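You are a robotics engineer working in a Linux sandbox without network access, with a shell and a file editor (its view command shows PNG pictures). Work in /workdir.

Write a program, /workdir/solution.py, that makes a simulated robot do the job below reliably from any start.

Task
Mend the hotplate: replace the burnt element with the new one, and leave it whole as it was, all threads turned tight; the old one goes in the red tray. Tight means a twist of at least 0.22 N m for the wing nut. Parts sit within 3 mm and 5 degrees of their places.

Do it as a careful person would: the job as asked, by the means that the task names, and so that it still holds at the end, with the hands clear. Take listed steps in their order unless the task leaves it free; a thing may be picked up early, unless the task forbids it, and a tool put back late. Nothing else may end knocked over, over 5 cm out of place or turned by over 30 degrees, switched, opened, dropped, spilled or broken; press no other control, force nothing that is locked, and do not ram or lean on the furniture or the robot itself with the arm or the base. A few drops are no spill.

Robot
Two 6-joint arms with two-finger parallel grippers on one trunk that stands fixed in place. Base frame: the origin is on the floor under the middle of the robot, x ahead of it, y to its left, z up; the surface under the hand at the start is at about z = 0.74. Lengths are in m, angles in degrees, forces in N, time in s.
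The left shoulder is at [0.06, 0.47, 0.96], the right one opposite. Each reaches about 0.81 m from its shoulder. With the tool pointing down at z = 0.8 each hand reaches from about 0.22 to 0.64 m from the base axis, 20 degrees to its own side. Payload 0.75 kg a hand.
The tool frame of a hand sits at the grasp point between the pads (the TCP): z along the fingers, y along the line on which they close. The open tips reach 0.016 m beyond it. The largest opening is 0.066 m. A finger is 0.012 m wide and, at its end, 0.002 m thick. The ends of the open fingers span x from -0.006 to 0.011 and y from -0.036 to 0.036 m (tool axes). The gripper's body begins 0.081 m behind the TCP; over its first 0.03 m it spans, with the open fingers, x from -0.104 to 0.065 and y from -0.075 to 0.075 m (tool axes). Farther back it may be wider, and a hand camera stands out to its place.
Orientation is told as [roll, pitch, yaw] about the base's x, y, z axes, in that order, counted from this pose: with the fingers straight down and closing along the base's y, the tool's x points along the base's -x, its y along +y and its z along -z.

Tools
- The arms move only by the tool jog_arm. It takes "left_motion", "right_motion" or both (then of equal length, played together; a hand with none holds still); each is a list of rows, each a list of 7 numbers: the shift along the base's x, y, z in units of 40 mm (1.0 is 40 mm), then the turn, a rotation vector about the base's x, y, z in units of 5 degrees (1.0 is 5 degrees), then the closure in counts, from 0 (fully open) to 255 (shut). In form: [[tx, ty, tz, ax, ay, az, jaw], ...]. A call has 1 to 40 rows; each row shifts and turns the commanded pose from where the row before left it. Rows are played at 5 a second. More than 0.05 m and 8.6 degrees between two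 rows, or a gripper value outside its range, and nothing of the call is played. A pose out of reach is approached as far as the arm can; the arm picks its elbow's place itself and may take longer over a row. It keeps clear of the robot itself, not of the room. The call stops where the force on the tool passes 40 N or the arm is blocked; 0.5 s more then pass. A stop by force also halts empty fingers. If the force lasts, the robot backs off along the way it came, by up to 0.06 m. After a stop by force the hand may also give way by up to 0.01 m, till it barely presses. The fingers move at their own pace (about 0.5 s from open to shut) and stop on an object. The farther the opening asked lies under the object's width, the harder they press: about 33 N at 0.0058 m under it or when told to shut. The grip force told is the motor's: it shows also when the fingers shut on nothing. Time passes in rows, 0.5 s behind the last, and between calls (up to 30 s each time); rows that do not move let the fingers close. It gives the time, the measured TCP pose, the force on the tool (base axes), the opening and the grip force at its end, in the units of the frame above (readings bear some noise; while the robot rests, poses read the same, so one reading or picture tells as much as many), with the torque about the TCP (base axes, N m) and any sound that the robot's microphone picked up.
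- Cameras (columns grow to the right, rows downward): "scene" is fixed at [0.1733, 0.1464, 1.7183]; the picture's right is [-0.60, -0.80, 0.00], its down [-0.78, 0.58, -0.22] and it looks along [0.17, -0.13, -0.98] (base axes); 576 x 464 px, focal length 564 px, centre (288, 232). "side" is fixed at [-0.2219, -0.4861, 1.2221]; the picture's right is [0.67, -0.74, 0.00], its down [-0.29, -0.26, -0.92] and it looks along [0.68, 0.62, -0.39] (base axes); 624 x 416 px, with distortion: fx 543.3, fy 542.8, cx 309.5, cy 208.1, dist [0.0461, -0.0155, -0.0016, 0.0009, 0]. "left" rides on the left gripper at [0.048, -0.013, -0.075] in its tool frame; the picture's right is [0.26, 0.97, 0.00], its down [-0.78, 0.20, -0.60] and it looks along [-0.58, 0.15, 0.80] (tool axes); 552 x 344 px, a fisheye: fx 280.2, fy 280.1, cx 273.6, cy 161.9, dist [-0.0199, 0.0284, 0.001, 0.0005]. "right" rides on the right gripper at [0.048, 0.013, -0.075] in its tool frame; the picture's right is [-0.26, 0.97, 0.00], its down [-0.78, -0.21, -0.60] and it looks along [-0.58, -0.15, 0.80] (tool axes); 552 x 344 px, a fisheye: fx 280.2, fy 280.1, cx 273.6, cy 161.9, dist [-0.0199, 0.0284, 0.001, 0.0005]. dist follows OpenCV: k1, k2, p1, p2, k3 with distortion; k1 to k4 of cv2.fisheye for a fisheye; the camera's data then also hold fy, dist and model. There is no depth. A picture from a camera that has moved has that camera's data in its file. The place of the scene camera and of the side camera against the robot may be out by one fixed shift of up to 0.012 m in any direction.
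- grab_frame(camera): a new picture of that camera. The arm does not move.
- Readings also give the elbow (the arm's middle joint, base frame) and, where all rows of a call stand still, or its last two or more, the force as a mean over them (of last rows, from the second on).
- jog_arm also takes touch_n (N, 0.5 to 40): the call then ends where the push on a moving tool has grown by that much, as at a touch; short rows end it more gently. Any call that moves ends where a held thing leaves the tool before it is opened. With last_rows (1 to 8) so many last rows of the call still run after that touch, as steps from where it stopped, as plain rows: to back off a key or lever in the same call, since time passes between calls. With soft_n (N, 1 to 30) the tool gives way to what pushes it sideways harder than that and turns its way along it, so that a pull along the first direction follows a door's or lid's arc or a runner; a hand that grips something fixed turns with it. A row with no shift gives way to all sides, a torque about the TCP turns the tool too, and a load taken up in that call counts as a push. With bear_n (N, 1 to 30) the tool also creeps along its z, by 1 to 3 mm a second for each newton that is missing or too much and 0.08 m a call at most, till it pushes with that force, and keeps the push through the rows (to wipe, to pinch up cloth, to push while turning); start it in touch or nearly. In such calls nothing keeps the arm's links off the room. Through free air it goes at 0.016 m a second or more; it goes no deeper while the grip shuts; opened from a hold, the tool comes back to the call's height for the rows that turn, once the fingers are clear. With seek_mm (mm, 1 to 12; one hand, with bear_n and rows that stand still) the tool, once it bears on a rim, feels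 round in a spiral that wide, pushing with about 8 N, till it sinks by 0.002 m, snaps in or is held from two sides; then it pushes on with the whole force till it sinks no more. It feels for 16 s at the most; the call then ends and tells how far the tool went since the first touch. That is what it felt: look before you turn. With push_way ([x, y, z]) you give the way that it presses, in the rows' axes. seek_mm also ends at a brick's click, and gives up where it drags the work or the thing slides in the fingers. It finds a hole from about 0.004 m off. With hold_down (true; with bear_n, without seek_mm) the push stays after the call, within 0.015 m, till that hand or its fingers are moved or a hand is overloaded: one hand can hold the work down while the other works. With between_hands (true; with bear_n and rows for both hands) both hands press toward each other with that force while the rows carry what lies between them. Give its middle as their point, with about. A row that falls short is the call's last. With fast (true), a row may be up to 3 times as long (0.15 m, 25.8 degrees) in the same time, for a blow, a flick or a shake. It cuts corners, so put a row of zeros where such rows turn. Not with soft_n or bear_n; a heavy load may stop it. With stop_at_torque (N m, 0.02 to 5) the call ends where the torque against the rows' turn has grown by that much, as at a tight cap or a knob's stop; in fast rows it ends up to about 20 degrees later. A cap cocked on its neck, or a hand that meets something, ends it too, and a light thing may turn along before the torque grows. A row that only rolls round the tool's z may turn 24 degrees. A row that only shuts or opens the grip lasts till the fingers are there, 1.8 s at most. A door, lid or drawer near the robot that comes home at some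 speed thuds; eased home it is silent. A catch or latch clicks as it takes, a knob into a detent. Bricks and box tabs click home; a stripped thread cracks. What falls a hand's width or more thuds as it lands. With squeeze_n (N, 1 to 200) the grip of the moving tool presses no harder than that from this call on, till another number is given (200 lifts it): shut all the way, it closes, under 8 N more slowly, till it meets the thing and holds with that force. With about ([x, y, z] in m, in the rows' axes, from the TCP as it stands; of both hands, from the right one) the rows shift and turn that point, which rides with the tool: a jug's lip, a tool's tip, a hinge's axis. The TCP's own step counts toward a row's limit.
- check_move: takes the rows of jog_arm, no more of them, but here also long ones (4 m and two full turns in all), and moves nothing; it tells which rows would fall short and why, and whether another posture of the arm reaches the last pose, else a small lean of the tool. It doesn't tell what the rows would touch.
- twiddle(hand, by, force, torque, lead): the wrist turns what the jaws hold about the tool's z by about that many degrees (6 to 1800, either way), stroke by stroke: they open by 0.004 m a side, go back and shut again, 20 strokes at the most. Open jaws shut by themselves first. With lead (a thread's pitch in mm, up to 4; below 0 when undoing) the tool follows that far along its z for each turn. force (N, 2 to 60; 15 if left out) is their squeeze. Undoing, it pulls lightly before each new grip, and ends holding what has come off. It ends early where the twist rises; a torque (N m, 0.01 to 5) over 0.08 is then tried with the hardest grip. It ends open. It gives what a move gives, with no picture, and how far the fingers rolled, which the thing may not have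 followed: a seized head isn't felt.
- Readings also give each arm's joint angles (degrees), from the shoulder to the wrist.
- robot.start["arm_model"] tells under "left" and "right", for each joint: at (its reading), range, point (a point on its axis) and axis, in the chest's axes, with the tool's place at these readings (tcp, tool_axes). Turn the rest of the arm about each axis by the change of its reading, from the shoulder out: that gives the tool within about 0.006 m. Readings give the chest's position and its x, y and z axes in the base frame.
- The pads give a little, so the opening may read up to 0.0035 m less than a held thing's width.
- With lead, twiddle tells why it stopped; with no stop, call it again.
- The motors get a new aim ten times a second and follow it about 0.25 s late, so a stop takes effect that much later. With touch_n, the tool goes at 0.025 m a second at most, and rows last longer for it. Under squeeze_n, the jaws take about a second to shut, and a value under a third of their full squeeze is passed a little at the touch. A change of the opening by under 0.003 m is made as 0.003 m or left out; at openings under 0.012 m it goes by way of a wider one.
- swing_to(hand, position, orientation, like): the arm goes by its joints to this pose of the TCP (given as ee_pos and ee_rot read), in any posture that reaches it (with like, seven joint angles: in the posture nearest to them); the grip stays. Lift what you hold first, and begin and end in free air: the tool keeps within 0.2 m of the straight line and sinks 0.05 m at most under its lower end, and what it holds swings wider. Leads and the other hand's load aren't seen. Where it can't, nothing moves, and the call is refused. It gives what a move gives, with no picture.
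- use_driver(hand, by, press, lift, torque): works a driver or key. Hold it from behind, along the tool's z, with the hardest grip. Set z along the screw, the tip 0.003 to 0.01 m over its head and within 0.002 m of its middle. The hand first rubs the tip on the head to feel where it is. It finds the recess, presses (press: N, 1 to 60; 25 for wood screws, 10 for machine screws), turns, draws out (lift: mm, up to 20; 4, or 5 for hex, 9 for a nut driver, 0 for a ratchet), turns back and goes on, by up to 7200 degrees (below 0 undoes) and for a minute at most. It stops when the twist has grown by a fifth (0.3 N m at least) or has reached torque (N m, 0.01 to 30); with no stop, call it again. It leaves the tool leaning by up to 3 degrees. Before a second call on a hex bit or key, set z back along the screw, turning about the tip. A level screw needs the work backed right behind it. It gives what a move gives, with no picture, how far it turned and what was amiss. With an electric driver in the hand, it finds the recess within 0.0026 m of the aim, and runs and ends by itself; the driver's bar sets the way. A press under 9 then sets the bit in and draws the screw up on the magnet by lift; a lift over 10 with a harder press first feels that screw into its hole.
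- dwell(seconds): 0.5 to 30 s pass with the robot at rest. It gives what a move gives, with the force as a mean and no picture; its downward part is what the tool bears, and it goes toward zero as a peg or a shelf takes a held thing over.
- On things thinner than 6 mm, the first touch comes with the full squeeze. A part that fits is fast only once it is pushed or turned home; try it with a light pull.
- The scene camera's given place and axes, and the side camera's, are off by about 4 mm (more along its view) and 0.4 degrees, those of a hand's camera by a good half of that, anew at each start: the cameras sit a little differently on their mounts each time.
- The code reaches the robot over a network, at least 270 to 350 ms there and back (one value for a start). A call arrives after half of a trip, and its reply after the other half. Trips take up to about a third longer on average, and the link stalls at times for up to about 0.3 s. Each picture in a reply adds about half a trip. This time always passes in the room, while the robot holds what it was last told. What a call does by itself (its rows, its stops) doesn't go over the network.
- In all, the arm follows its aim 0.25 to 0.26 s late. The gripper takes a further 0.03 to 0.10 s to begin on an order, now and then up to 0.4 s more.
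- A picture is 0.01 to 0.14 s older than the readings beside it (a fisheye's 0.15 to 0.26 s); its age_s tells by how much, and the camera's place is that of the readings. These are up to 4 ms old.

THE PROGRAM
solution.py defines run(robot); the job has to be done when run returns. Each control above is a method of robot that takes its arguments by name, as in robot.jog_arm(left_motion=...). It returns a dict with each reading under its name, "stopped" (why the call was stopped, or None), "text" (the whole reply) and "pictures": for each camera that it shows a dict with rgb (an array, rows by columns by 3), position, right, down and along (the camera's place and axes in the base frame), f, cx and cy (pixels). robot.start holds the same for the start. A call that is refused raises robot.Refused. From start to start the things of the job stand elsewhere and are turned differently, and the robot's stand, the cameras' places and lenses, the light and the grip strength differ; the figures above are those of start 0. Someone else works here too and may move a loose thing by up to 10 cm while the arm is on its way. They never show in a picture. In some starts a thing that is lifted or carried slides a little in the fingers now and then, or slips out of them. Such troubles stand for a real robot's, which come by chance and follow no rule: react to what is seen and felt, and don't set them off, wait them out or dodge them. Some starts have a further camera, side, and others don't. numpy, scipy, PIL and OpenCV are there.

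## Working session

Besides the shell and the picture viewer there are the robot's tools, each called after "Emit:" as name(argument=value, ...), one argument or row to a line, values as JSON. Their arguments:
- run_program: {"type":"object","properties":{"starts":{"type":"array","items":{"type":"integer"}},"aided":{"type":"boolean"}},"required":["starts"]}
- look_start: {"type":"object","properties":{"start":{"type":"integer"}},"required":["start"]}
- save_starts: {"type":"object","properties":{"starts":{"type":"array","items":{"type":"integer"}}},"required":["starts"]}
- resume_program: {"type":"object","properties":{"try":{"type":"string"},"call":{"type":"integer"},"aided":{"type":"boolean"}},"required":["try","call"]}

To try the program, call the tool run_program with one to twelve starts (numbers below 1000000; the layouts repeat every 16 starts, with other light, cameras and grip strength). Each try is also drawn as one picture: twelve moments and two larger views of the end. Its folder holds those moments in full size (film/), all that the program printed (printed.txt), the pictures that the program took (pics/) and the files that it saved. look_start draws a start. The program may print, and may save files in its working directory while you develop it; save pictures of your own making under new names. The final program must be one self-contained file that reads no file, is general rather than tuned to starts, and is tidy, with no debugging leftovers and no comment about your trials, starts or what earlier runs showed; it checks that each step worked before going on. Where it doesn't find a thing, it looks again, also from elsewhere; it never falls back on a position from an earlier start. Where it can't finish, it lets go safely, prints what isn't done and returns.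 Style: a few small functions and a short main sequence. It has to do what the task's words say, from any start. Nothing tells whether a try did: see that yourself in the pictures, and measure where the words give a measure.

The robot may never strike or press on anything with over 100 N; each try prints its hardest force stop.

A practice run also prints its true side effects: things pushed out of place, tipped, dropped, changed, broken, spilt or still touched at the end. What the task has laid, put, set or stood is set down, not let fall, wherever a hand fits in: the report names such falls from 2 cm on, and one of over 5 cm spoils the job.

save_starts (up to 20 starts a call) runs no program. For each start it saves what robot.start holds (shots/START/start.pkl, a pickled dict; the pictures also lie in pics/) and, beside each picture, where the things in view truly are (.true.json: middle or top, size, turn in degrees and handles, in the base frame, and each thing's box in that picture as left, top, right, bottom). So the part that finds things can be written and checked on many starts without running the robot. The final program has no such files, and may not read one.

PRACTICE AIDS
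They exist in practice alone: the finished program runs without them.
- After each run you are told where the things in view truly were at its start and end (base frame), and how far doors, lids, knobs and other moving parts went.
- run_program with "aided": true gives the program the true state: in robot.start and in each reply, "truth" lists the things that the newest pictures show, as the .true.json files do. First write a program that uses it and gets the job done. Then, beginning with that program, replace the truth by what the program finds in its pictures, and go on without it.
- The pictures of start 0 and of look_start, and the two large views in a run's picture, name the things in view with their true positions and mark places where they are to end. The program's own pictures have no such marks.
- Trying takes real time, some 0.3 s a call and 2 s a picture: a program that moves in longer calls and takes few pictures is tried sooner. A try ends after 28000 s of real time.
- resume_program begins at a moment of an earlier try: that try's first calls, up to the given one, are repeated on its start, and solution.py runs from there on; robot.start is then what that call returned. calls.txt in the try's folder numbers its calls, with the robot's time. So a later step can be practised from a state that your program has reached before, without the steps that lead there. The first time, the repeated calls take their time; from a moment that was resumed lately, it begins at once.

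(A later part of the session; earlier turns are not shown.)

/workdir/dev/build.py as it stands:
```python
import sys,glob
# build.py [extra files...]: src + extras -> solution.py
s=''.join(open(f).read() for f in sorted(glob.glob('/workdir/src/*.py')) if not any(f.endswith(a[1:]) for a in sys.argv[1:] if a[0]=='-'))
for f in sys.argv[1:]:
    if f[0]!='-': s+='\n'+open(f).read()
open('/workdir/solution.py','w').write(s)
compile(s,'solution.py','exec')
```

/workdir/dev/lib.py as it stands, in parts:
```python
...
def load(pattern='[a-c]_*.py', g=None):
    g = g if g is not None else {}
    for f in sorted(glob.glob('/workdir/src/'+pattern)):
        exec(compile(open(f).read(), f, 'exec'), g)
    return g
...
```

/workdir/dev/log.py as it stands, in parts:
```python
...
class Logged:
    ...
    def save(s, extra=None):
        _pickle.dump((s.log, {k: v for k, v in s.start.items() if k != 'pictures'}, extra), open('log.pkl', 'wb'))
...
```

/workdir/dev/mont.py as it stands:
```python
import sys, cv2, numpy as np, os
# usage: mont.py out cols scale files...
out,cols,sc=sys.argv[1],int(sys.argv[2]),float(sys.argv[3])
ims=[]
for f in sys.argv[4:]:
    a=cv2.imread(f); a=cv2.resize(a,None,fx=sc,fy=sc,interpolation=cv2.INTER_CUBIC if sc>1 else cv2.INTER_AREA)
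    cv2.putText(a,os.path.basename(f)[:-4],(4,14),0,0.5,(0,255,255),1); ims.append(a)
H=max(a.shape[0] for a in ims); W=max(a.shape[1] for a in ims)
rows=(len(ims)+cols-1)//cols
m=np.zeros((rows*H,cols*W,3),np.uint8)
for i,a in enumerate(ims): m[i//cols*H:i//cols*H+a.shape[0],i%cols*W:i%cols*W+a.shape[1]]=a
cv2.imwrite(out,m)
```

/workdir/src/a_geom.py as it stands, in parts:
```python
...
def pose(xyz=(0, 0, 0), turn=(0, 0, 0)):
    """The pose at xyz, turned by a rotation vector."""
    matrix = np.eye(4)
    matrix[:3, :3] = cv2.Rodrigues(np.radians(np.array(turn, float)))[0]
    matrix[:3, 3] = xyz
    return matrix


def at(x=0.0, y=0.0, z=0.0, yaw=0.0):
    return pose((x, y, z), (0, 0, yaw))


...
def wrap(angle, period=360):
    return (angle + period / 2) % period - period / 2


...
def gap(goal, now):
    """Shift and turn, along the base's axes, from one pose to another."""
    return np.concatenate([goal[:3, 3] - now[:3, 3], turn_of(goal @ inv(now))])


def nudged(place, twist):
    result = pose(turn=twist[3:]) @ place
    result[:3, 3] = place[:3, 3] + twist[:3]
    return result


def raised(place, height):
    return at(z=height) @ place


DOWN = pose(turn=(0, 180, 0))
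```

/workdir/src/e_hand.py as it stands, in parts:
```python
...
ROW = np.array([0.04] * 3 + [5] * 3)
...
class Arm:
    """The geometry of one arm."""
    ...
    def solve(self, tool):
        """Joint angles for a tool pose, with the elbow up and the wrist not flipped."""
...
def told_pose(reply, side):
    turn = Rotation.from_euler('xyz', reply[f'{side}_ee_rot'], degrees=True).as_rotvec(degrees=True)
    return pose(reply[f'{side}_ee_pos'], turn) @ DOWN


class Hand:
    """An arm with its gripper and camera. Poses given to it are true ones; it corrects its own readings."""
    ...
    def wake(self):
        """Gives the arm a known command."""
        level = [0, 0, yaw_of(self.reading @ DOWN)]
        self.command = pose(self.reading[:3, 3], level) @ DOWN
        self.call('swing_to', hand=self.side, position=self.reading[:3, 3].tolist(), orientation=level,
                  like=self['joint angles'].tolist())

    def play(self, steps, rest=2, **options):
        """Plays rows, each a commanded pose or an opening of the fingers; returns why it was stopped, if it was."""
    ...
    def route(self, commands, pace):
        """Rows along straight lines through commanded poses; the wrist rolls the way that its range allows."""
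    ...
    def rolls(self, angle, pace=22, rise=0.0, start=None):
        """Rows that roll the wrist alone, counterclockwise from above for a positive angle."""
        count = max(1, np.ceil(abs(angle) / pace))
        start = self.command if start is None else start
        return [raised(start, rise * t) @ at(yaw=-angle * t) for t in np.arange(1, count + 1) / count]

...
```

```bash
cd /workdir && head -135 runs/007_start0/printed.txt | cut -c1-200 | grep -v "stroke [2-46-9]\|stroke 1[01]"; ls runs/007_start0/pics | grep png | tr '\n' ' '
```

```text
0.9714285714285714
0.9528301886792453
   loc 0.89 484 1.39 -7.51 -2.24 1.24 -4.44 -5.86
[17.3 #9] go (-0.8 68.3 114.0 | lean -0.1 0.2 yaw -0.2) F -9.1 4.4 0.2 M -0.05 -0.29 0.04 w 51.8 q6 34.2 
   loc 0.91 425 -0.56 1.81 -0.09 -0.02 -0.32 -0.04
[19.5 #11] go (-0.0 69.0 72.2 | lean -0.2 0.1 yaw -0.2) F 0.2 0.2 2.3 M 0.01 0.08 0.00 w 51.8 q6 34.4 
   loc 0.89 312 0.20 0.27 0.10 0.11 0.04 0.13
[27.2 #17] settled 5 e 0.22 bias 0.05 0.29 -0.10 0.00 0.00 0.00 (-0.2 68.1 68.2 | lean 0.2 -0.3 yaw -0.4) F 1.4 -0.8 5.1 M 0.14 0.23 0.00 w 51.8 q6 34.2 
[33.0 #18] stroke 0 (1.1 67.4 67.3 | lean -0.2 -0.2 yaw -20.2) F -0.5 -1.1 -0.5 M -0.09 -0.48 -0.07 w 36.8 q6 14.4 
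[39.2 #19] stroke 1 (1.5 67.2 66.7 | lean -0.2 -0.1 yaw -19.7) F 4.9 -2.6 0.5 M 0.18 -0.43 -0.15 w 36.8 q6 14.9 
   loc 0.96 129 -0.50 -0.07 0.15 0.05 0.00 0.02
   refit nut 0.92 124 -0.50 0.10 0.34 0.32 0.42 -1.61
   nut (-0.5 68.1 44.5 | lean 0.4 -0.3 yaw -21.3)
[52.9 #29] settled 8 e 0.40 bias 0.01 0.18 0.22 0.09 -0.28 -0.01 (-0.6 68.3 70.0 | lean 0.9 -0.6 yaw -21.4) F -4.9 2.8 2.7 M 0.02 0.00 -0.06 w 51.8 q6 12.8 
[77.5 #33] stroke 5 (-0.5 67.7 69.4 | lean 1.0 -0.6 yaw -19.1) F -1.7 1.0 -0.1 M -0.28 -0.28 -0.09 w 36.8 q6 15.1 
   loc 0.97 125 -0.05 -0.23 0.22 -0.00 -0.02 0.03
   refit nut 0.88 130 -0.60 0.06 0.03 0.20 0.52 -3.43
   nut (-0.6 68.1 47.1 | lean 0.5 -0.2 yaw -22.5)
[83.9 #38] settled 3 e 0.47 bias -0.08 -0.09 0.02 -0.15 -0.24 0.08 (-0.8 67.9 71.8 | lean 0.6 -0.0 yaw -22.4) F 0.8 -1.8 -5.8 M -0.06 0.03 0.04 w 51.8 q6 11.4 
   loc 0.95 138 -0.11 0.29 0.26 0.02 0.08 0.06
   refit nut 0.88 129 -0.60 0.04 0.19 0.47 0.57 -2.90
   nut (-0.6 68.0 49.8 | lean 0.6 -0.5 yaw -21.6)
[117.8 #49] settled 5 e 0.34 bias -0.02 0.55 -0.03 0.03 -0.24 0.16 (-0.4 67.5 74.9 | lean 0.6 -0.9 yaw -22.0) F -5.2 2.7 -2.4 M -0.08 -0.28 0.02 w 51.8 q6 12.8 
[136.0 #52] stroke 12 (-0.9 67.9 76.5 | lean 0.8 -1.0 yaw -19.3) F -2.7 0.8 -1.4 M -0.02 0.01 0.00 w 36.8 q6 15.4 
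[142.2 #53] stroke 13 (-0.7 67.7 77.2 | lean 0.8 -1.1 yaw -19.8) F -1.9 -0.2 -2.1 M 0.03 0.11 -0.06 w 36.8 q6 14.9 
   loc 0.95 117 -0.38 -0.28 -0.04 -0.00 -0.02 -0.01
   refit nut 0.87 132 -0.76 0.09 0.29 0.16 0.56 -3.47
   nut (-0.8 68.1 51.3 | lean 0.6 -0.2 yaw -23.3)
[146.0 #56] settled 1 e 0.07 bias -0.04 0.48 0.17 0.11 -0.52 0.14 (-0.4 68.0 76.6 | lean 0.9 -0.6 yaw -23.5) F 7.0 -4.6 -2.2 M 0.10 0.09 -0.05 w 51.8 q6 10.7 
[147.8 #57] gripped (-0.8 67.8 76.8 | lean 1.0 -0.4 yaw -23.6) F 4.6 -4.2 -0.9 M 0.11 0.05 -0.02 w 36.8 q6 10.5 
[150.8 #58] lifted (-1.3 68.7 103.8 | lean 1.5 -0.9 yaw -23.2) F 0.9 -0.2 -7.6 M -0.20 -0.21 0.05 w 36.8 q6 10.8 
   loc 0.98 159 0.12 -0.46 0.03 -0.08 -0.03 -0.07
   refit nut 0.83 129 0.28 -0.23 -0.29 -0.43 0.85 -0.65
[154.0 #60] over park (58.9 140.1 48.5 | lean -0.1 -0.8 yaw 0.2) F 1.6 -1.1 3.8 M 0.01 0.30 0.01 w 36.8 q6 22.8 
   loc 0.71 45 0.00 0.00 0.00 -0.00 0.00 -0.00
   refit nut 0.79 129 -0.05 0.13 0.05 -0.08 -0.17 0.54
[156.5 #62] near (59.5 139.7 31.6 | lean 0.1 -0.9 yaw 0.2) F 0.1 -0.6 3.7 M 0.12 0.27 -0.02 w 36.8 q6 22.8 
[166.4 #69] settled 7 e 0.44 bias -0.04 0.93 -0.03 0.11 -0.52 0.14 (60.0 140.0 28.3 | lean 0.5 -0.9 yaw 0.3) F 4.4 -1.9 0.3 M -0.02 -0.14 0.02 w 36.8 q6 22.6 
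[168.2 #70] pushed (58.7 140.2 27.1 | lean 0.6 -0.9 yaw 0.1) F 1.9 -1.2 2.3 M 0.09 0.16 -0.03 w 36.8 q6 22.5 
[169.8 #71] open (58.7 141.9 27.0 | lean 0.5 -1.2 yaw 0.2) F -3.3 2.0 1.8 M -0.17 -0.24 0.05 w 51.8 q6 22.9 
   loc 0.71 42 0.00 0.00 0.00 0.00 -0.00 -0.00
   refit nut 0.94 131 -0.12 -1.30 -0.91 -0.68 0.36 0.30
   nut (58.8 141.0 0.1 | lean 0.7 0.3 yaw 0.6)
   TRUTH [('wing nut', [0.45, 0.323, 0.763], -89.0, 0), ('wing nut', [0.39, 0.112, 0.806], -90.0, 0)]
[178.7 #76] go (-0.9 -66.9 109.7 | lean 0.6 -0.3 yaw 0.1) F -9.1 9.1 -0.3 M -0.17 -0.25 -0.02 w 51.8 q6 47.6 
   loc 0.89 343 1.01 0.63 -1.41 -0.08 0.21 -0.24
[180.9 #78] go (0.3 -67.7 68.5 | lean 0.2 -0.1 yaw -0.0) F 1.6 -2.0 3.5 M 0.19 0.22 -0.03 w 51.8 q6 48.1 
   loc 0.82 248 0.27 -0.16 0.03 0.04 0.04 -0.05
[191.3 #86] settled 7 e 0.31 bias -0.02 0.40 0.30 0.28 -0.68 0.10 (-0.0 -67.7 67.3 | lean 0.3 0.1 yaw 0.1) F 6.2 -6.2 -2.6 M -0.04 -0.11 0.00 w 51.8 q6 48.1 
[196.9 #87] stroke 0 (0.7 -68.8 67.5 | lean -0.2 0.6 yaw -33.0) F 6.5 -8.5 -2.8 M -0.04 -0.18 -0.02 w 36.8 q6 15.0 
[203.0 #88] stroke 1 (1.0 -68.9 68.7 | lean -0.3 0.7 yaw -32.9) F 6.8 -6.6 -6.4 M -0.24 -0.33 -0.01 w 36.8 q6 15.1 
   loc 0.93 235 -0.60 -0.31 -0.42 -0.08 -0.08 -0.04
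   refit nut 0.91 125 -0.36 -0.10 0.17 0.27 0.43 -0.44
   nut (-0.4 -68.1 44.3 | lean 0.4 -0.3 yaw -33.3)
[209.6 #93] settled 3 e 0.37 bias 0.02 0.71 -0.15 0.03 -0.40 0.10 (-0.0 -68.5 69.2 | lean 0.3 0.1 yaw -33.2) F -8.8 8.5 1.3 M -0.26 -0.14 0.01 w 51.8 q6 14.8 
[232.8 #97] stroke 5 (-1.7 -67.9 68.8 | lean 1.0 -0.3 yaw -33.2) F 0.5 0.4 4.9 M 0.11 0.26 -0.10 w 36.8 q6 14.8 
   loc 0.92 263 0.01 0.06 0.09 -0.07 -0.03 -0.07
   refit nut 0.9 130 -0.33 -0.06 -0.11 0.41 0.35 -3.87
   nut (-0.3 -68.1 46.7 | lean 0.3 -0.4 yaw -37.0)
[239.3 #102] settled 3 e 0.19 bias 0.03 0.59 -0.13 0.07 -0.59 0.42 (-0.4 -68.2 71.4 | lean 0.4 -0.5 yaw -37.1) F 4.8 -5.0 -2.1 M -0.03 0.03 0.06 w 51.8 q6 11.3 
   loc 0.93 283 -0.00 -0.23 0.04 -0.06 0.03 0.04
   refit nut 0.91 129 -0.28 -0.07 -0.05 0.33 0.34 -2.09
   nut (-0.3 -68.1 49.2 | lean 0.3 -0.3 yaw -35.3)
[269.3 #110] settled 2 e 0.44 bias 0.04 0.63 0.16 0.28 -0.70 0.39 (-0.3 -68.6 74.8 | lean 0.3 -0.6 yaw -35.5) F 1.9 -0.8 1.7 M -0.11 -0.11 0.01 w 51.8 q6 13.2 
[287.8 #113] stroke 12 (0.5 -69.4 72.8 | lean -0.0 -0.6 yaw -33.9) F 4.9 -5.1 -3.6 M -0.30 -0.38 -0.05 w 36.8 q6 14.9 
[294.0 #114] stroke 13 (0.4 -69.6 73.2 | lean 0.2 -0.6 yaw -33.6) F 4.9 -3.4 -1.3 M -0.30 -0.34 -0.02 w 36.8 q6 15.0 
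   loc 0.94 285 0.20 0.16 -0.00 -0.01 0.02 0.03
   refit nut 0.89 129 -0.27 -0.21 0.14 0.27 0.29 -1.02
   nut (-0.3 -68.2 50.6 | lean 0.3 -0.3 yaw -34.6)
[302.0 #120] settled 4 e 0.39 bias -0.01 0.54 0.26 0.23 -0.98 0.38 (-0.2 -67.9 76.3 | lean 0.7 -0.5 yaw -34.4) F -5.2 6.2 0.2 M -0.21 -0.16 -0.01 w 51.8 q6 13.9 
[303.8 #121] gripped (-0.3 -68.4 76.4 | lean 0.7 -0.5 yaw -34.4) F -4.4 4.9 0.4 M -0.22 -0.10 0.05 w 36.8 q6 13.9 
[307.4 #122] lifted (-0.8 -68.3 106.0 | lean 1.0 -0.6 yaw -34.3) F 0.7 -1.3 -6.4 M -0.18 -0.21 0.01 w 36.8 q6 13.9 
   loc 0.93 341 -0.14 0.11 -0.12 -0.02 -0.04 0.11
   refit nut 0.81 131 0.43 0.32 0.29 -0.57 0.14 -0.22
[311.3 #124] over park (1.0 141.5 51.1 | lean 0.3 -0.4 yaw 0.9) F 0.2 0.1 4.8 M 0.13 0.26 -0.03 w 36.8 q6 26.2 
   loc 0.74 180 1.22 0.16 -0.03 0.17 -0.29 -0.62
   refit nut 0.82 131 1.27 0.17 -0.02 -0.67 -0.09 -0.97
[313.9 #126] near (1.8 141.1 35.1 | lean -0.0 -1.1 yaw 1.2) F 3.5 0.3 3.7 M 0.00 0.32 0.05 w 36.8 q6 28.1 
[325.2 #134] settled 8 e 1.05 bias 0.24 1.00 0.07 0.23 -1.00 0.37 (1.1 139.1 30.3 | lean 0.9 -1.5 yaw 1.1) F -6.4 2.7 2.2 M -0.06 -0.25 0.03 w 36.8 q6 28.3 
[327.0 #135] pushed (0.1 139.8 27.8 | lean 1.3 -1.7 yaw 1.1) F -4.8 2.4 2.3 M -0.02 -0.04 -0.02 w 36.8 q6 28.3 
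[328.8 #136] open (0.2 139.7 27.7 | lean 1.3 -1.7 yaw 1.1) F -4.5 1.2 3.8 M 0.04 -0.01 -0.06 w 51.8 q6 28.3 
   loc 0.82 175 -0.24 -0.20 0.08 -0.01 0.02 -0.09
   refit nut 0.97 134 -0.34 0.21 -2.40 -0.81 -0.33 0.49
   nut (-0.6 140.5 -0.6 | lean 0.5 0.4 yaw 0.6)
   TRUTH [('wing nut', [0.449, 0.323, 0.763], -89.0, 0), ('wing nut', [0.389, 0.321, 0.763], -89.0, 0)]
== checkpoint nuts at call 139
   loc 0.94 319 0.01 0.21 0.75 -0.11 0.30 0.52
[350.9 #151] settled 8 e 0.46 bias 0.20 0.92 0.15 -0.05 -1.00 0.47 (0.2 0.4 70.3 | lean 0.2 -0.0 yaw 0.1) F -2.8 2.9 1.6 M 0.01 0.01 -0.01 w 45.8 q6 42.0 
[352.6 #152] knob (-0.5 0.1 70.2 | lean 0.4 -0.1 yaw 0.1) F -5.0 4.5 -0.3 M -0.08 0.02 0.04 w 27.2 q6 42.0 
   loc 0.8 240 0.36 -0.39 -0.15 0.04 0.15 0.23
[355.6 #154] lift (-0.7 0.0 75.0 | lean 0.6 -0.5 yaw 0.0) F 5.5 -5.7 -10.7 M -0.30 -0.38 0.07 w 27.2 q6 42.1 
   loc 0.9 141 -0.07 0.30 -0.30 0.07 0.05 -0.17
   refit cover 0.71 143 1.08 0.56 -0.01 -0.03 -1.11 -0.01
   TRUTH [('plate cover', [0.389, 0.181, 0.813], -90.0, 1)]
[358.3 #156] lift (-0.8 0.3 86.6 | lean 0.8 -0.7 yaw -0.1) F 1.9 -1.8 -10.2 M -0.22 -0.22 0.06 w 27.2 q6 42.3 
   loc 0.92 109 -0.06 0.05 -0.34 0.03 0.06 -0.07
   refit cover 0.65 150 0.44 0.30 0.04 -0.03 -0.51 -0.00
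   TRUTH [('plate cover', [0.389, 0.181, 0.825], -90.0, 2)]
[361.5 #158] lift (-0.8 1.1 113.3 | lean 0.6 -0.9 yaw 0.0) F 0.2 -0.9 -10.9 M -0.20 -0.17 0.00 w 27.2 q6 42.6 
   loc 0.95 55 0.00 0.00 0.00 0.00 -0.00 -0.00
   refit cover 0.67 150 -0.18 0.04 -0.02 -0.02 0.04 -0.00
   TRUTH [('plate cover', [0.389, 0.182, 0.852], -90.0, 2)]
[365.6 #160] over park (-59.2 250.6 55.9 | lean 2.5 -0.5 yaw -0.1) F -1.2 0.5 2.6 M 0.05 0.17 -0.04 w 27.2 q6 9.5 
   loc 1.0 27 0.00 0.00 0.00 -0.00 0.00 0.00
   refit cover 0.41 146 -0.23 -1.91 -2.05 -1.54 -1.08 -0.00
[367.9 #162] near (-58.1 250.5 40.1 | lean 3.9 -2.0 yaw 0.2) F -7.0 1.6 1.2 M 0.00 0.30 -0.01 w 27.2 q6 12.2 
[379.2 #170] settled 8 e 3.61 bias 0.27 1.00 0.63 0.24 -1.00 0.22 (-61.7 250.1 36.9 | lean 4.7 -2.0 yaw -0.0) F 5.1 -0.5 -2.1 M 0.05 0.22 -0.06 w 27.2 q6 11.9 
[381.0 #171] pushed (-61.8 249.9 36.0 | lean 4.4 -1.9 yaw -0.0) F 5.2 1.0 2.5 M -0.27 0.23 0.00 w 27.2 q6 11.9 
[382.8 #172] open (-62.1 249.2 35.9 | lean 4.4 -2.0 yaw 0.0) F 3.1 0.3 -0.3 M -0.05 0.12 0.03 w 52.2 q6 12.2 
   loc 1.0 23 0.00 0.00 0.00 -0.00 -0.00 -0.00
   TRUTH [('plate cover', [0.327, 0.431, 0.769], -90.0, 0)]
   loc 0.98 65 0.21 0.27 -0.13 0.05 0.00 0.13
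== checkpoint cover at call 176
   loc 0.93 237 -0.59 -0.66 0.30 -0.07 -0.14 -0.07
   loc 0.64 309 0.01 1.91 0.41 -0.02 0.19 -0.05
   loc 0.87 260 -0.30 -1.32 -0.17 -0.01 0.01 0.04
[412.0 #191] settled 8 e 0.10 bias 0.38 1.00 0.18 0.02 -1.00 0.78 (-102.5 0.1 51.1 | lean 0.5 -0.5 yaw -0.3) F -2.2 4.3 1.9 M -0.20 -0.18 0.02 w 52.2 q6 52.3 
000_left.png 000_right.png 000_scene.png 000_side.png 006_scene.png 008_left.png 012_left.png 014_left.png 027_left.png 047_left.png 061_left.png 076_left.png 080_left.png 083_left.png 097_left.png 101_left.png 103_left.png 117_left.png 128_left.png 139_left.png 149_left.png 156_left.png 159_left.png 173_left.png 177_left.png 189_left.png 191_left.png 193_left.png 195_left.png 198_left.png 211_left.png 214_left.png 216_left.png 218_left.png 220_left.png 232_left.png 235_left.png 238_left.png 241_left.png 245_left.png 248_left.png 251_left.png 254_left.png 255_left.png 
```

```bash
cd /workdir && P=runs/007_start0/pics; G=0.8 python3 dev/mont.py tmp/m.png 3 0.8 $P/006_scene.png $P/191_left.png $P/195_left.png $P/211_left.png $P/216_left.png $P/218_left.png $P/220_left.png $P/232_left.png $P/255_left.png
```

```text
(no output)
```

View /workdir/tmp/m.png

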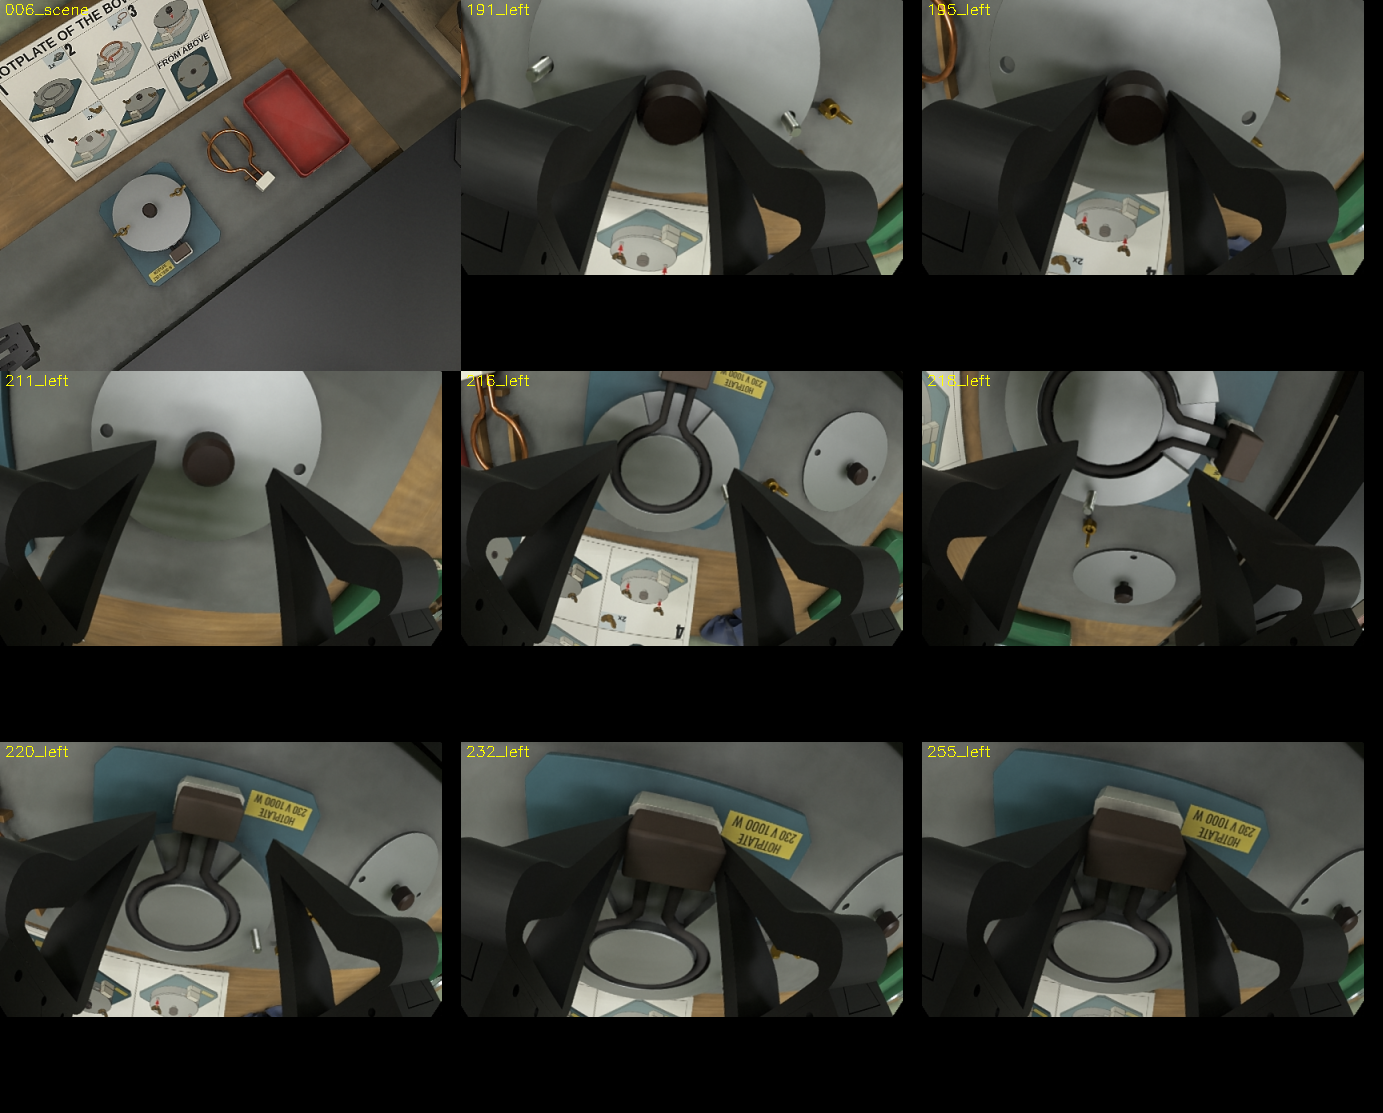

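```bash
cd /workdir && cat > tmp/k3.py <<'E'
import sys,pickle; sys.path.insert(0,'dev')
from lib import *
load('[a-e]_*.py',g=globals())
np.set_printoptions(precision=2, suppress=True, linewidth=220)
f2=lambda a:' '.join(f'{x:5.2f}' for x in a)
run=sys.argv[1]; a,b=int(sys.argv[2]),int(sys.argv[3])
log,start,_=pickle.load(open(f'runs/{run}/log.pkl','rb'))
arm=Arm(start,'left'); q0=None
for i,(name,kw,r) in enumerate(log):
    if name=='swing_to' and kw['hand']=='left': cmd=pose(kw['position'],kw['orientation'])@DOWN
    if name!='jog_arm' or 'left_motion' not in kw: continue
    for row in kw['left_motion']: cmd=nudged(cmd,np.array(row[:6])*ROW)
    rd=told_pose(r,'left'); q=arm.solve(rd); qc=arm.solve(cmd)
    if a<=i+1<=b: print(i+1,r['t'],'n',len(kw['left_motion']),'moved',f2(wrap(q-q0)),'| e',f2(wrap(qc-q)),'| F',r['left_contact_force'],'w',r['left_grip_width'])
    q0=q
E
python3 tmp/k3.py 007_start0 9 30; echo; python3 tmp/k3.py 007_start0 62 70; echo; python3 tmp/k3.py 007_start0 140 213 | grep -v "^1[67]"
```

```text
9 17.3 n 7 moved -21.68  8.97 -5.53  5.02 -1.56 -18.54 | e -0.03 -0.03 -0.82 -0.06 -0.03  0.25 | F [-9.1, 4.4, 0.2] w 0.0518
11 19.5 n 4 moved  0.06  4.96  1.68 -0.08 -6.38  0.21 | e  0.14 -0.05 -0.18  0.06 -0.04  0.38 | F [0.2, 0.2, 2.3] w 0.0518
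13 21.6 n 3 moved  0.00  0.59 -0.09  0.00  0.01 -0.12 | e  0.24 -0.13 -0.80  0.03  0.00  0.12 | F [-7.8, 5.4, 1.6] w 0.0518
14 23.0 n 3 moved  0.19  0.19 -0.18 -0.00 -0.01 -0.01 | e  0.18 -0.15 -0.81 -0.00  0.00  0.01 | F [-8.1, 4.9, 0.9] w 0.0518
15 24.4 n 3 moved  0.00 -0.01 -0.27  0.05 -0.01 -0.01 | e  0.09 -0.96 -0.61 -0.05 -0.00  0.01 | F [-3.4, 2.8, -1.1] w 0.0518
16 25.8 n 3 moved  0.01  0.00  0.10 -0.03  0.04  0.02 | e -0.03 -0.12  0.04  0.03 -0.04 -0.02 | F [1.2, -1.9, 4.2] w 0.0518
17 27.2 n 3 moved -0.03  0.02  0.08 -0.03  0.03 -0.01 | e -0.04 -0.09 -0.01  0.03 -0.03  0.01 | F [1.4, -0.8, 5.1] w 0.0518
18 33.0 n 22 moved -0.00  0.12  0.02 -0.09 -0.55 -19.76 | e -0.04 -0.27 -0.06  0.11  0.61  0.57 | F [-0.5, -1.1, -0.5] w 0.0368
19 39.2 n 23 moved -0.01  0.12 -0.06  0.02 -0.09  0.47 | e -0.03 -0.47 -0.02  0.08  0.80  0.72 | F [4.9, -2.6, 0.5] w 0.0368
20 41.0 n 4 moved -0.00  0.02 -0.01 -0.04  0.90  0.57 | e -0.03 -0.49 -0.02  0.12 -0.10  0.15 | F [-0.9, -0.3, 0.6] w 0.0518
22 43.0 n 3 moved -0.03  0.00 -0.29  0.08  0.39 -2.35 | e  0.02 -1.89 -0.74  0.24  0.20 -0.15 | F [-1.5, 0.7, -4.4] w 0.0518
23 44.4 n 3 moved  0.02  0.03 -0.57 -0.07  0.45 -0.01 | e  0.14 -2.05 -0.22  0.14 -0.46  0.01 | F [-2.1, 0.6, -4.5] w 0.0518
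24 45.8 n 3 moved  0.03 -0.07  0.27  0.01  0.22  0.04 | e  0.05 -1.15  0.13  0.07 -0.21 -0.03 | F [2.4, -0.6, -1.4] w 0.0518
25 47.2 n 3 moved -0.03  0.01  0.14  0.34 -0.31 -0.25 | e -0.12 -2.27  0.36  0.22 -0.75 -0.17 | F [9.6, -6.6, -3.9] w 0.0518
26 48.6 n 3 moved -0.06 -0.08 -0.36 -0.06  0.35  0.00 | e -0.14 -2.11 -0.11  0.15 -0.63 -0.01 | F [-1.6, 0.6, -6.3] w 0.0518
27 50.1 n 3 moved -0.07 -0.01  0.18  0.03 -0.06 -0.09 | e -0.09 -0.35  0.02  0.06 -0.22  0.08 | F [3.5, -2.8, 3.2] w 0.0518
28 51.5 n 3 moved -0.00  0.00  0.04  0.00 -0.05 -0.01 | e  0.09 -0.23 -0.28  0.09 -0.24 -0.00 | F [-5.2, 3.8, 1.2] w 0.0518
29 52.9 n 3 moved  0.01  0.04 -0.07 -0.00  0.03  0.01 | e  0.10 -0.17 -0.31  0.09 -0.31 -0.03 | F [-4.9, 2.8, 2.7] w 0.0518
30 58.9 n 23 moved  0.08  0.10  0.00  0.01  0.02 -0.42 | e  0.02 -0.35 -0.34  0.08 -0.24  0.51 | F [-5.6, 3.2, 3.6] w 0.0368

62 156.5 n 6 moved  0.03  2.27  0.03 -0.04 -2.14  0.13 | e -0.07  0.43  0.02  0.19 -1.03 -0.45 | F [0.1, -0.6, 3.7] w 0.0368
63 157.9 n 3 moved -0.04  0.37 -0.04  0.05 -0.01 -0.08 | e -0.01  0.35 -0.59  0.06 -0.51  0.23 | F [-8.4, 2.9, 3.8] w 0.0368
64 159.3 n 3 moved -0.02  0.12 -0.05  0.05  0.02 -0.05 | e -0.01  0.42 -0.72  0.06 -0.54  0.20 | F [-8.3, 1.8, 2.1] w 0.0368
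65 160.7 n 3 moved  0.02 -0.00 -0.00 -0.05 -0.09  0.05 | e -0.05  0.54 -0.87  0.16 -0.43  0.10 | F [-7.9, 2.0, 2.0] w 0.0368
66 162.2 n 3 moved  0.01  0.04 -0.32  0.00  0.05  0.02 | e -0.04 -0.41 -0.59  0.11 -0.59  0.13 | F [-5.8, 2.4, -0.3] w 0.0368
67 163.6 n 3 moved  0.00  0.07  0.32 -0.06 -0.04  0.03 | e -0.06  0.53 -0.25  0.18 -0.48  0.11 | F [2.9, -0.7, 3.2] w 0.0368
68 165.0 n 3 moved -0.06  0.09 -0.49  0.11  0.14 -0.11 | e  0.03 -0.42 -0.47  0.00 -0.67  0.26 | F [-7.1, 2.1, 0.0] w 0.0368
69 166.4 n 3 moved -0.07 -0.04  0.19  0.11  0.04 -0.14 | e  0.05 -0.32  0.08  0.01 -0.56  0.28 | F [4.4, -1.9, 0.3] w 0.0368
70 168.2 n 5 moved  0.01  0.03  0.27  0.06 -0.20 -0.14 | e  0.03  0.23 -0.05 -0.09 -0.39  0.43 | F [1.9, -1.2, 2.3] w 0.0368

140 335.2 n 4 moved -0.04 -0.08 -0.04 -0.00  0.02 -0.43 | e  0.28 -1.43  0.20  0.02 -1.15  0.75 | F [2.5, -1.0, -5.5] w 0.0458
141 337.4 n 7 moved 16.39 11.00 -16.20  1.05  2.48 15.43 | e  0.21  0.51 -0.08  0.28 -1.21  0.33 | F [-7.6, 6.4, -0.2] w 0.0458
143 339.6 n 4 moved -0.02  4.58  2.39 -0.06 -7.01 -0.67 | e  0.33  0.45  0.98 -0.20 -2.12  0.46 | F [1.5, 0.0, 4.5] w 0.0458
144 341.0 n 3 moved  0.02  0.60 -0.01 -0.02  0.26 -0.01 | e  0.08  0.70 -0.12  0.24 -1.25  0.38 | F [-8.0, 6.7, 1.2] w 0.0458
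145 342.4 n 3 moved  0.01  0.05  0.33  0.06 -0.94 -0.06 | e  0.29 -1.70  0.75 -0.11 -1.85  0.45 | F [9.9, -6.8, -2.8] w 0.0458
146 343.8 n 3 moved  0.01 -0.07  0.10 -0.01  0.11  0.01 | e  0.03 -1.65  0.49  0.08 -1.11  0.37 | F [7.9, -6.6, -4.8] w 0.0458
147 345.2 n 3 moved -0.01 -0.37  0.53 -0.05 -0.52  0.00 | e  0.17 -1.63  0.44 -0.25 -1.45  0.69 | F [8.8, -8.4, -2.9] w 0.0458
148 346.6 n 3 moved -0.01 -0.02 -0.08 -0.01  0.10  0.00 | e  0.01 -0.70 -0.20 -0.05 -1.11  0.48 | F [-4.1, 2.8, -2.7] w 0.0458
149 348.0 n 3 moved -0.11 -0.03 -0.08 -0.01  0.11  0.00 | e  0.08 -0.69 -0.22 -0.05 -1.13  0.48 | F [-0.9, 0.1, -3.8] w 0.0458
150 349.4 n 3 moved  0.00  0.01 -0.09 -0.00  0.08  0.01 | e  0.28  0.38 -0.28 -0.05 -1.08  0.47 | F [-5.9, 4.7, 0.4] w 0.0458
151 350.9 n 3 moved  0.03 -0.01  0.01 -0.08 -0.08  0.06 | e  0.29  0.56 -0.40  0.02 -0.93  0.41 | F [-2.8, 2.9, 1.6] w 0.0458
152 352.6 n 4 moved  0.06  0.05 -0.08  0.07  0.24  0.03 | e  0.23  0.51 -0.32 -0.05 -1.17  0.38 | F [-5.0, 4.5, -0.3] w 0.0272
154 355.6 n 8 moved  0.14 -0.50 -0.25 -0.31  0.96  0.06 | e  0.20 -2.27  0.42 -0.22 -0.94  0.49 | F [5.5, -5.7, -10.7] w 0.0272
156 358.3 n 6 moved  0.01 -1.10 -0.77 -0.03  2.08  0.06 | e  0.17 -2.40  0.09 -0.07 -1.26  0.64 | F [1.9, -1.8, -10.2] w 0.0272
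158 361.5 n 9 moved  0.02 -2.66 -1.42 -0.25  4.00  0.33 | e  0.14 -2.19 -0.12  0.19 -1.25  0.38 | F [0.2, -0.9, -10.9] w 0.0272
181 398.6 n 13 moved  8.90 -6.46 15.42 -0.43 -8.57 -80.75 | e  0.51 -1.42  0.65  0.07 -1.76  0.40 | F [5.9, -6.1, -2.9] w 0.0522
183 400.8 n 4 moved  0.08  5.17  2.52 -0.09 -8.20  0.04 | e  0.21  0.71  0.51  0.21 -1.72  0.43 | F [1.1, -1.3, 4.2] w 0.0522
184 402.2 n 3 moved -0.18  0.16  0.02  0.40 -0.70 -0.57 | e  0.29  0.96 -0.03  0.11 -1.49  0.56 | F [-0.3, 0.1, 4.4] w 0.0522
185 403.6 n 3 moved  0.05  0.26 -0.06 -0.10  0.24  0.10 | e  0.18  0.81 -0.27  0.16 -1.23  0.40 | F [-5.4, 4.9, 2.7] w 0.0522
186 405.0 n 3 moved -0.05  0.02 -0.05 -0.11 -0.03  0.03 | e  0.46  0.66 -0.22 -0.13 -1.72  1.06 | F [-3.4, 4.3, 2.9] w 0.0522
187 406.4 n 3 moved  0.01  0.06 -0.33 -0.02  0.26  0.04 | e  0.48  0.79 -0.24  0.04 -1.26  0.75 | F [-5.4, 6.1, 1.9] w 0.0522
188 407.8 n 3 moved  0.06 -0.00 -0.03 -0.11 -0.03  0.14 | e  0.45  0.90 -0.41  0.12 -0.96  0.65 | F [-4.8, 6.2, 2.2] w 0.0522
189 409.2 n 3 moved  0.01  0.07 -0.18 -0.01  0.11  0.03 | e  0.47  0.81 -0.33  0.02 -1.10  0.76 | F [-5.7, 7.0, 1.6] w 0.0522
190 410.6 n 3 moved  0.01  0.02 -0.05 -0.00  0.04  0.01 | e  0.39  0.84 -0.32  0.02 -1.04  0.77 | F [-2.4, 4.1, 1.2] w 0.0522
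191 412.0 n 3 moved -0.02  0.09 -0.09  0.05  0.28 -0.06 | e  0.41  0.76  0.05 -0.03 -1.28  0.84 | F [-2.2, 4.3, 1.9] w 0.0522
192 413.9 n 4 moved  0.11  0.02  0.01 -0.07  0.04  0.16 | e  0.30  0.74  0.04  0.04 -1.32  0.68 | F [-0.3, 0.4, 6.2] w 0.0374
194 416.2 n 5 moved  0.01  0.01 -0.02  0.00  0.01  0.01 | e  0.29  0.40 -0.03  0.06 -1.31  0.67 | F [-2.7, 1.8, 0.4] w 0.0374
195 418.0 n 5 moved  0.03  0.03 -0.07 -0.08  0.12  0.09 | e  0.26  0.04 -0.05  0.17 -1.42  0.58 | F [-3.3, 3.2, -1.6] w 0.0374
197 420.3 n 5 moved -0.01 -0.04  0.02  0.07 -0.05 -0.16 | e  0.27 -0.24 -0.16  0.11 -1.36  0.74 | F [0.3, 0.4, -2.7] w 0.0374
198 422.1 n 5 moved  0.01  0.02 -0.13  0.02  0.25  0.00 | e  0.26 -0.58 -0.13  0.11 -1.60  0.74 | F [-0.3, -0.4, -3.0] w 0.0374
200 424.3 n 5 moved -0.06 -0.08 -0.05  0.07  0.05 -0.10 | e  0.32 -0.82 -0.18  0.06 -1.64  0.84 | F [-3.0, 2.1, -5.3] w 0.0374
201 426.1 n 5 moved  0.02 -0.03 -0.05 -0.01  0.08  0.03 | e  0.30 -1.10 -0.23  0.09 -1.71  0.81 | F [-2.3, 2.8, -6.2] w 0.0374
203 428.4 n 5 moved -0.00 -0.01 -0.04 -0.00  0.05  0.00 | e  0.30 -1.40 -0.29  0.11 -1.75  0.81 | F [-2.7, 2.6, -7.4] w 0.0374
204 430.2 n 5 moved -0.04 -0.02 -0.06  0.10  0.15 -0.11 | e  0.34 -1.69 -0.34  0.03 -1.89  0.91 | F [-0.4, 0.2, -8.6] w 0.0374
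206 432.5 n 5 moved -0.03 -0.03 -0.02  0.19  0.03 -0.06 | e  0.38 -1.96 -0.43 -0.14 -1.91  0.98 | F [-1.5, 0.1, -9.2] w 0.0374
207 434.3 n 5 moved  0.01 -0.06 -0.03 -0.01  0.09  0.02 | e  0.37 -2.21 -0.51 -0.11 -1.99  0.96 | F [-0.9, 3.3, -10.3] w 0.0374
209 436.6 n 5 moved -0.02 -0.09 -0.09 -0.02  0.18 -0.00 | e  0.39 -2.42 -0.54 -0.08 -2.16  0.97 | F [-4.0, 5.7, -11.7] w 0.0374
210 438.4 n 5 moved  0.00 -0.05 -0.01 -0.01  0.07  0.01 | e  0.40 -2.66 -0.64 -0.05 -2.23  0.96 | F [-2.9, 4.8, -11.9] w 0.0374
212 440.6 n 5 moved -0.10 -0.11 -0.07  0.17  0.17 -0.20 | e  0.50 -2.85 -0.69 -0.20 -2.39  1.16 | F [0.6, 1.5, -12.6] w 0.0374
213 442.4 n 5 moved  0.08 -0.17  0.01 -0.22  0.03  0.23 | e  0.42 -2.97 -0.82  0.04 -2.42  0.93 | F [-3.2, 4.3, -13.1] w 0.0374
```

```bash
cd /workdir && cat > tmp/k4.py <<'E'
import sys,pickle; sys.path.insert(0,'dev')
from lib import *
load('[a-e]_*.py',g=globals())
f2=lambda a:' '.join(f'{x:5.2f}' for x in a)
log,start,_=pickle.load(open(f'runs/{sys.argv[1]}/log.pkl','rb'))
arm=Arm(start,'left')
def track(fn):
    out={}
    for i,(name,kw,r) in enumerate(log):
        if name=='swing_to' and kw['hand']=='left': cmd=pose(kw['position'],kw['orientation'])@DOWN
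        if name!='jog_arm' or 'left_motion' not in kw: continue
        for row in kw['left_motion']: cmd=nudged(cmd,fn(np.array(row[:6]))*ROW)
        out[i]=cmd
    return out
A=track(lambda r:r); B=track(lambda r:r.round(2)); C=track(lambda r:r.round(3)); q0=None
for i in A:
    r=log[i][2]; rd=told_pose(r,'left'); q=arm.solve(rd)
    if q0 is not None and (q-q0)[1]>0.8:
        print(i+1,r['t'],'dq1 %.1f'%(q-q0)[1],'gap',f2(gap(A[i],rd)*([1000]*3+[1]*3)),'| r2',f2(gap(B[i],rd)*([1000]*3+[1]*3)),'| r3',f2(gap(C[i],rd)[:3]*1000),r['left_grip_width'])
    q0=q
print(log[60][2]['text'] if 'text' in log[60][2] else '')
E
python3 tmp/k4.py 007_start0
```

```text
6 12.7 dq1 34.1 gap  2.68 -5.36  3.10 -0.85 -0.55  0.17 | r2  1.30 -3.40  3.70 -0.55 -0.70  0.00 | r3  2.70 -5.68  3.10 0.0659
9 17.3 dq1 9.0 gap  4.74 -2.40  3.81 -0.40 -0.77  0.25 | r2  2.60  0.10  3.70 -0.13 -0.90  0.18 | r3  4.80 -2.78  3.90 0.0518
11 19.5 dq1 5.0 gap  0.65 -1.69  1.07 -0.15 -0.19  0.28 | r2 -1.60  0.90  0.60  0.08 -0.35  0.21 | r3  0.68 -2.06  1.12 0.0518
60 154.0 dq1 8.7 gap  1.19 -0.29 -4.06 -0.18 -0.39  0.55 | r2 -2.70  0.60 -13.20 -0.31 -0.38 -1.30 | r3  1.34 -0.76 -2.88 0.0368
62 156.5 dq1 2.3 gap  2.09 -0.49 -3.31 -0.29 -0.53 -0.19 | r2 -1.80  0.60 -12.30 -0.50 -0.50 -2.09 | r3  2.24 -0.92 -2.14 0.0368
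76 178.7 dq1 11.4 gap  2.46 -4.08  1.89 -0.65 -0.72  0.31 | r2 -2.50 -3.40 -6.00 -0.87 -0.95 -1.58 | r3  2.54 -4.60  2.92 0.0518
78 180.9 dq1 3.4 gap  0.30 -1.11 -1.80 -0.22 -0.39  0.36 | r2 -4.80 -0.80 -10.00 -0.41 -0.56 -1.58 | r3  0.40 -1.60 -0.76 0.0518
126 313.9 dq1 2.3 gap -0.46 -2.51 -8.45  0.01 -0.14  0.38 | r2 -8.40 -1.60 -24.20 -0.71 -0.09 -3.43 | r3 -0.28 -2.84 -6.16 0.0368
141 337.4 dq1 11.0 gap  1.60 -4.22 -3.62 -0.61 -0.46  0.35 | r2 -7.20 -3.00 -19.10 -1.27 -0.34 -3.47 | r3  1.76 -4.52 -1.26 0.0458
143 339.6 dq1 4.6 gap -1.07 -1.14 -7.88 -0.18 -0.68  0.17 | r2 -9.90 -0.10 -23.10 -0.78 -0.53 -3.66 | r3 -0.94 -1.46 -5.50 0.0458
162 367.9 dq1 3.8 gap  4.87 -1.93 -5.38  0.02 -1.23  0.21 | r2 -2.50  0.40 -21.60 -0.13 -1.33 -3.85 | r3  5.18 -2.24 -3.20 0.0272
177 390.6 dq1 14.7 gap  0.50 -3.79 -3.73 -0.55 -0.70  0.69 | r2 -6.50 -2.70 -19.20 -0.53 -0.92 -3.52 | r3  0.86 -4.02 -1.64 0.0522
179 394.6 dq1 8.1 gap  2.25 -4.71 -3.25 -0.48 -0.98  0.59 | r2 -4.30 -5.40 -18.00 -0.74 -0.80 -3.58 | r3  2.62 -4.96 -1.32 0.0522
183 400.8 dq1 5.2 gap -0.90 -1.24 -6.44 -0.37 -0.28  0.47 | r2 -6.30 -1.70 -21.40 -0.31 -0.35 -3.84 | r3 -0.42 -1.42 -4.64 0.0522
taken
```

```bash
cd /workdir && cat > dev/x5.py <<'E'
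def run(robot):
    robot=Logged(robot)
    try: main(robot)
    finally: robot.save()
def main(robot):
    L,R=Hand(robot,'left'),Hand(robot,'right')
    L.wake(); P=at(.38,.3,.93,-20)@DOWN
    def probe(tag):
        L.play(L.route([raised(P,.04)],.02)); L.play(L.route([P],.01),rest=4)
        print(tag,L.reply['t'],f2(gap(L.command,L.reading)*([1000]*3+[1]*3)))
    probe('first'); probe('again')
    def strokes(rise,jaw,pace=22):
        for k in range(6):
            r1=L.rolls(-180,pace=pace); r2=L.rolls(180,rise=rise,start=r1[-1],pace=pace)
            L.play([.052,*r1,None,.03,*r2] if jaw else [*r1,*r2])
    strokes(0,False); probe('rolls')
    strokes(0,True); probe('rolls+jaw')
    strokes(.000625,False); probe('rolls+rise')
    strokes(.000625,True); probe('rolls+rise+jaw')
    strokes(.003,False); probe('rolls+bigrise')
    for k in range(3): L.play([raised(L.command,.00007*(i+1)) for i in range(30)])
    probe('tiny rows')
    for k in range(20): L.play([raised(L.command,.0003)])
    probe('tiny calls')
E
python3 dev/build.py dev/log.py dev/x5.py
```

```text
(no output)
```

Emit:
run_program(
  starts=[0],
  aided=true,
)

```text
start 0: the program ran to its end; ended at 251 s after 72 calls; force stops 0; side effects: none; picture: runs/008_start0/film.png
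truly, at the start (base frame, m): new element middle [0.373, -0.037, 0.774], turned -80.0 degrees; plate cover middle [0.39, 0.18, 0.808], turned -90.0 degrees; wing nut middle [0.39, 0.248, 0.806], turned -90.0 degrees; wing nut middle [0.39, 0.112, 0.806], turned -90.0 degrees; burnt element middle [0.359, 0.18, 0.788], turned -90.0 degrees; hot tray top [0.37, -0.187, 0.756], turned -90.0 degrees; hotplate middle [0.37, 0.18, 0.783], turned -90.0 degrees; repair board middle [0.35, 0.18, 0.754], turned -90.0 degrees; red tray middle [0.37, -0.187, 0.767], turned -90.0 degrees; hotplate leaflet middle [0.648, 0.064, 0.873], turned -91.0 degrees
truly, at the end (base frame, m): new element middle [0.373, -0.037, 0.774], turned -80.0 degrees; plate cover middle [0.39, 0.18, 0.808], turned -90.0 degrees; wing nut middle [0.39, 0.248, 0.806], turned -90.0 degrees; wing nut middle [0.39, 0.112, 0.806], turned -90.0 degrees; burnt element middle [0.359, 0.18, 0.788], turned -90.0 degrees; hot tray top [0.37, -0.187, 0.756], turned -90.0 degrees; hotplate middle [0.37, 0.18, 0.783], turned -90.0 degrees; repair board middle [0.35, 0.18, 0.754], turned -90.0 degrees; red tray middle [0.37, -0.187, 0.767], turned -90.0 degrees; hotplate leaflet middle [0.648, 0.064, 0.873], turned -91.0 degrees
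first 5.7 0.70 -0.80 -0.10 -0.04 -0.41 -0.20
again 10.1 0.00 -0.60 0.30 -0.04 -0.41 -0.10
rolls 43.4 0.90 -0.20 0.80 -0.33 -0.31 0.20
rolls+jaw 84.9 0.40 0.10 0.20 -0.07 -0.19 0.10
rolls+rise 117.9 1.10 0.00 -0.70 -0.01 -0.32 0.10
rolls+rise+jaw 159.8 0.10 0.00 -2.10 -0.07 -0.19 0.20
rolls+bigrise 192.8 0.20 0.40 -0.90 -0.07 -0.19 0.40
tiny rows 218.6 0.30 -0.10 -4.30 -0.03 -0.09 0.30
tiny calls 250.8 0.90 -0.30 -4.10 -0.03 -0.09 0.30
```

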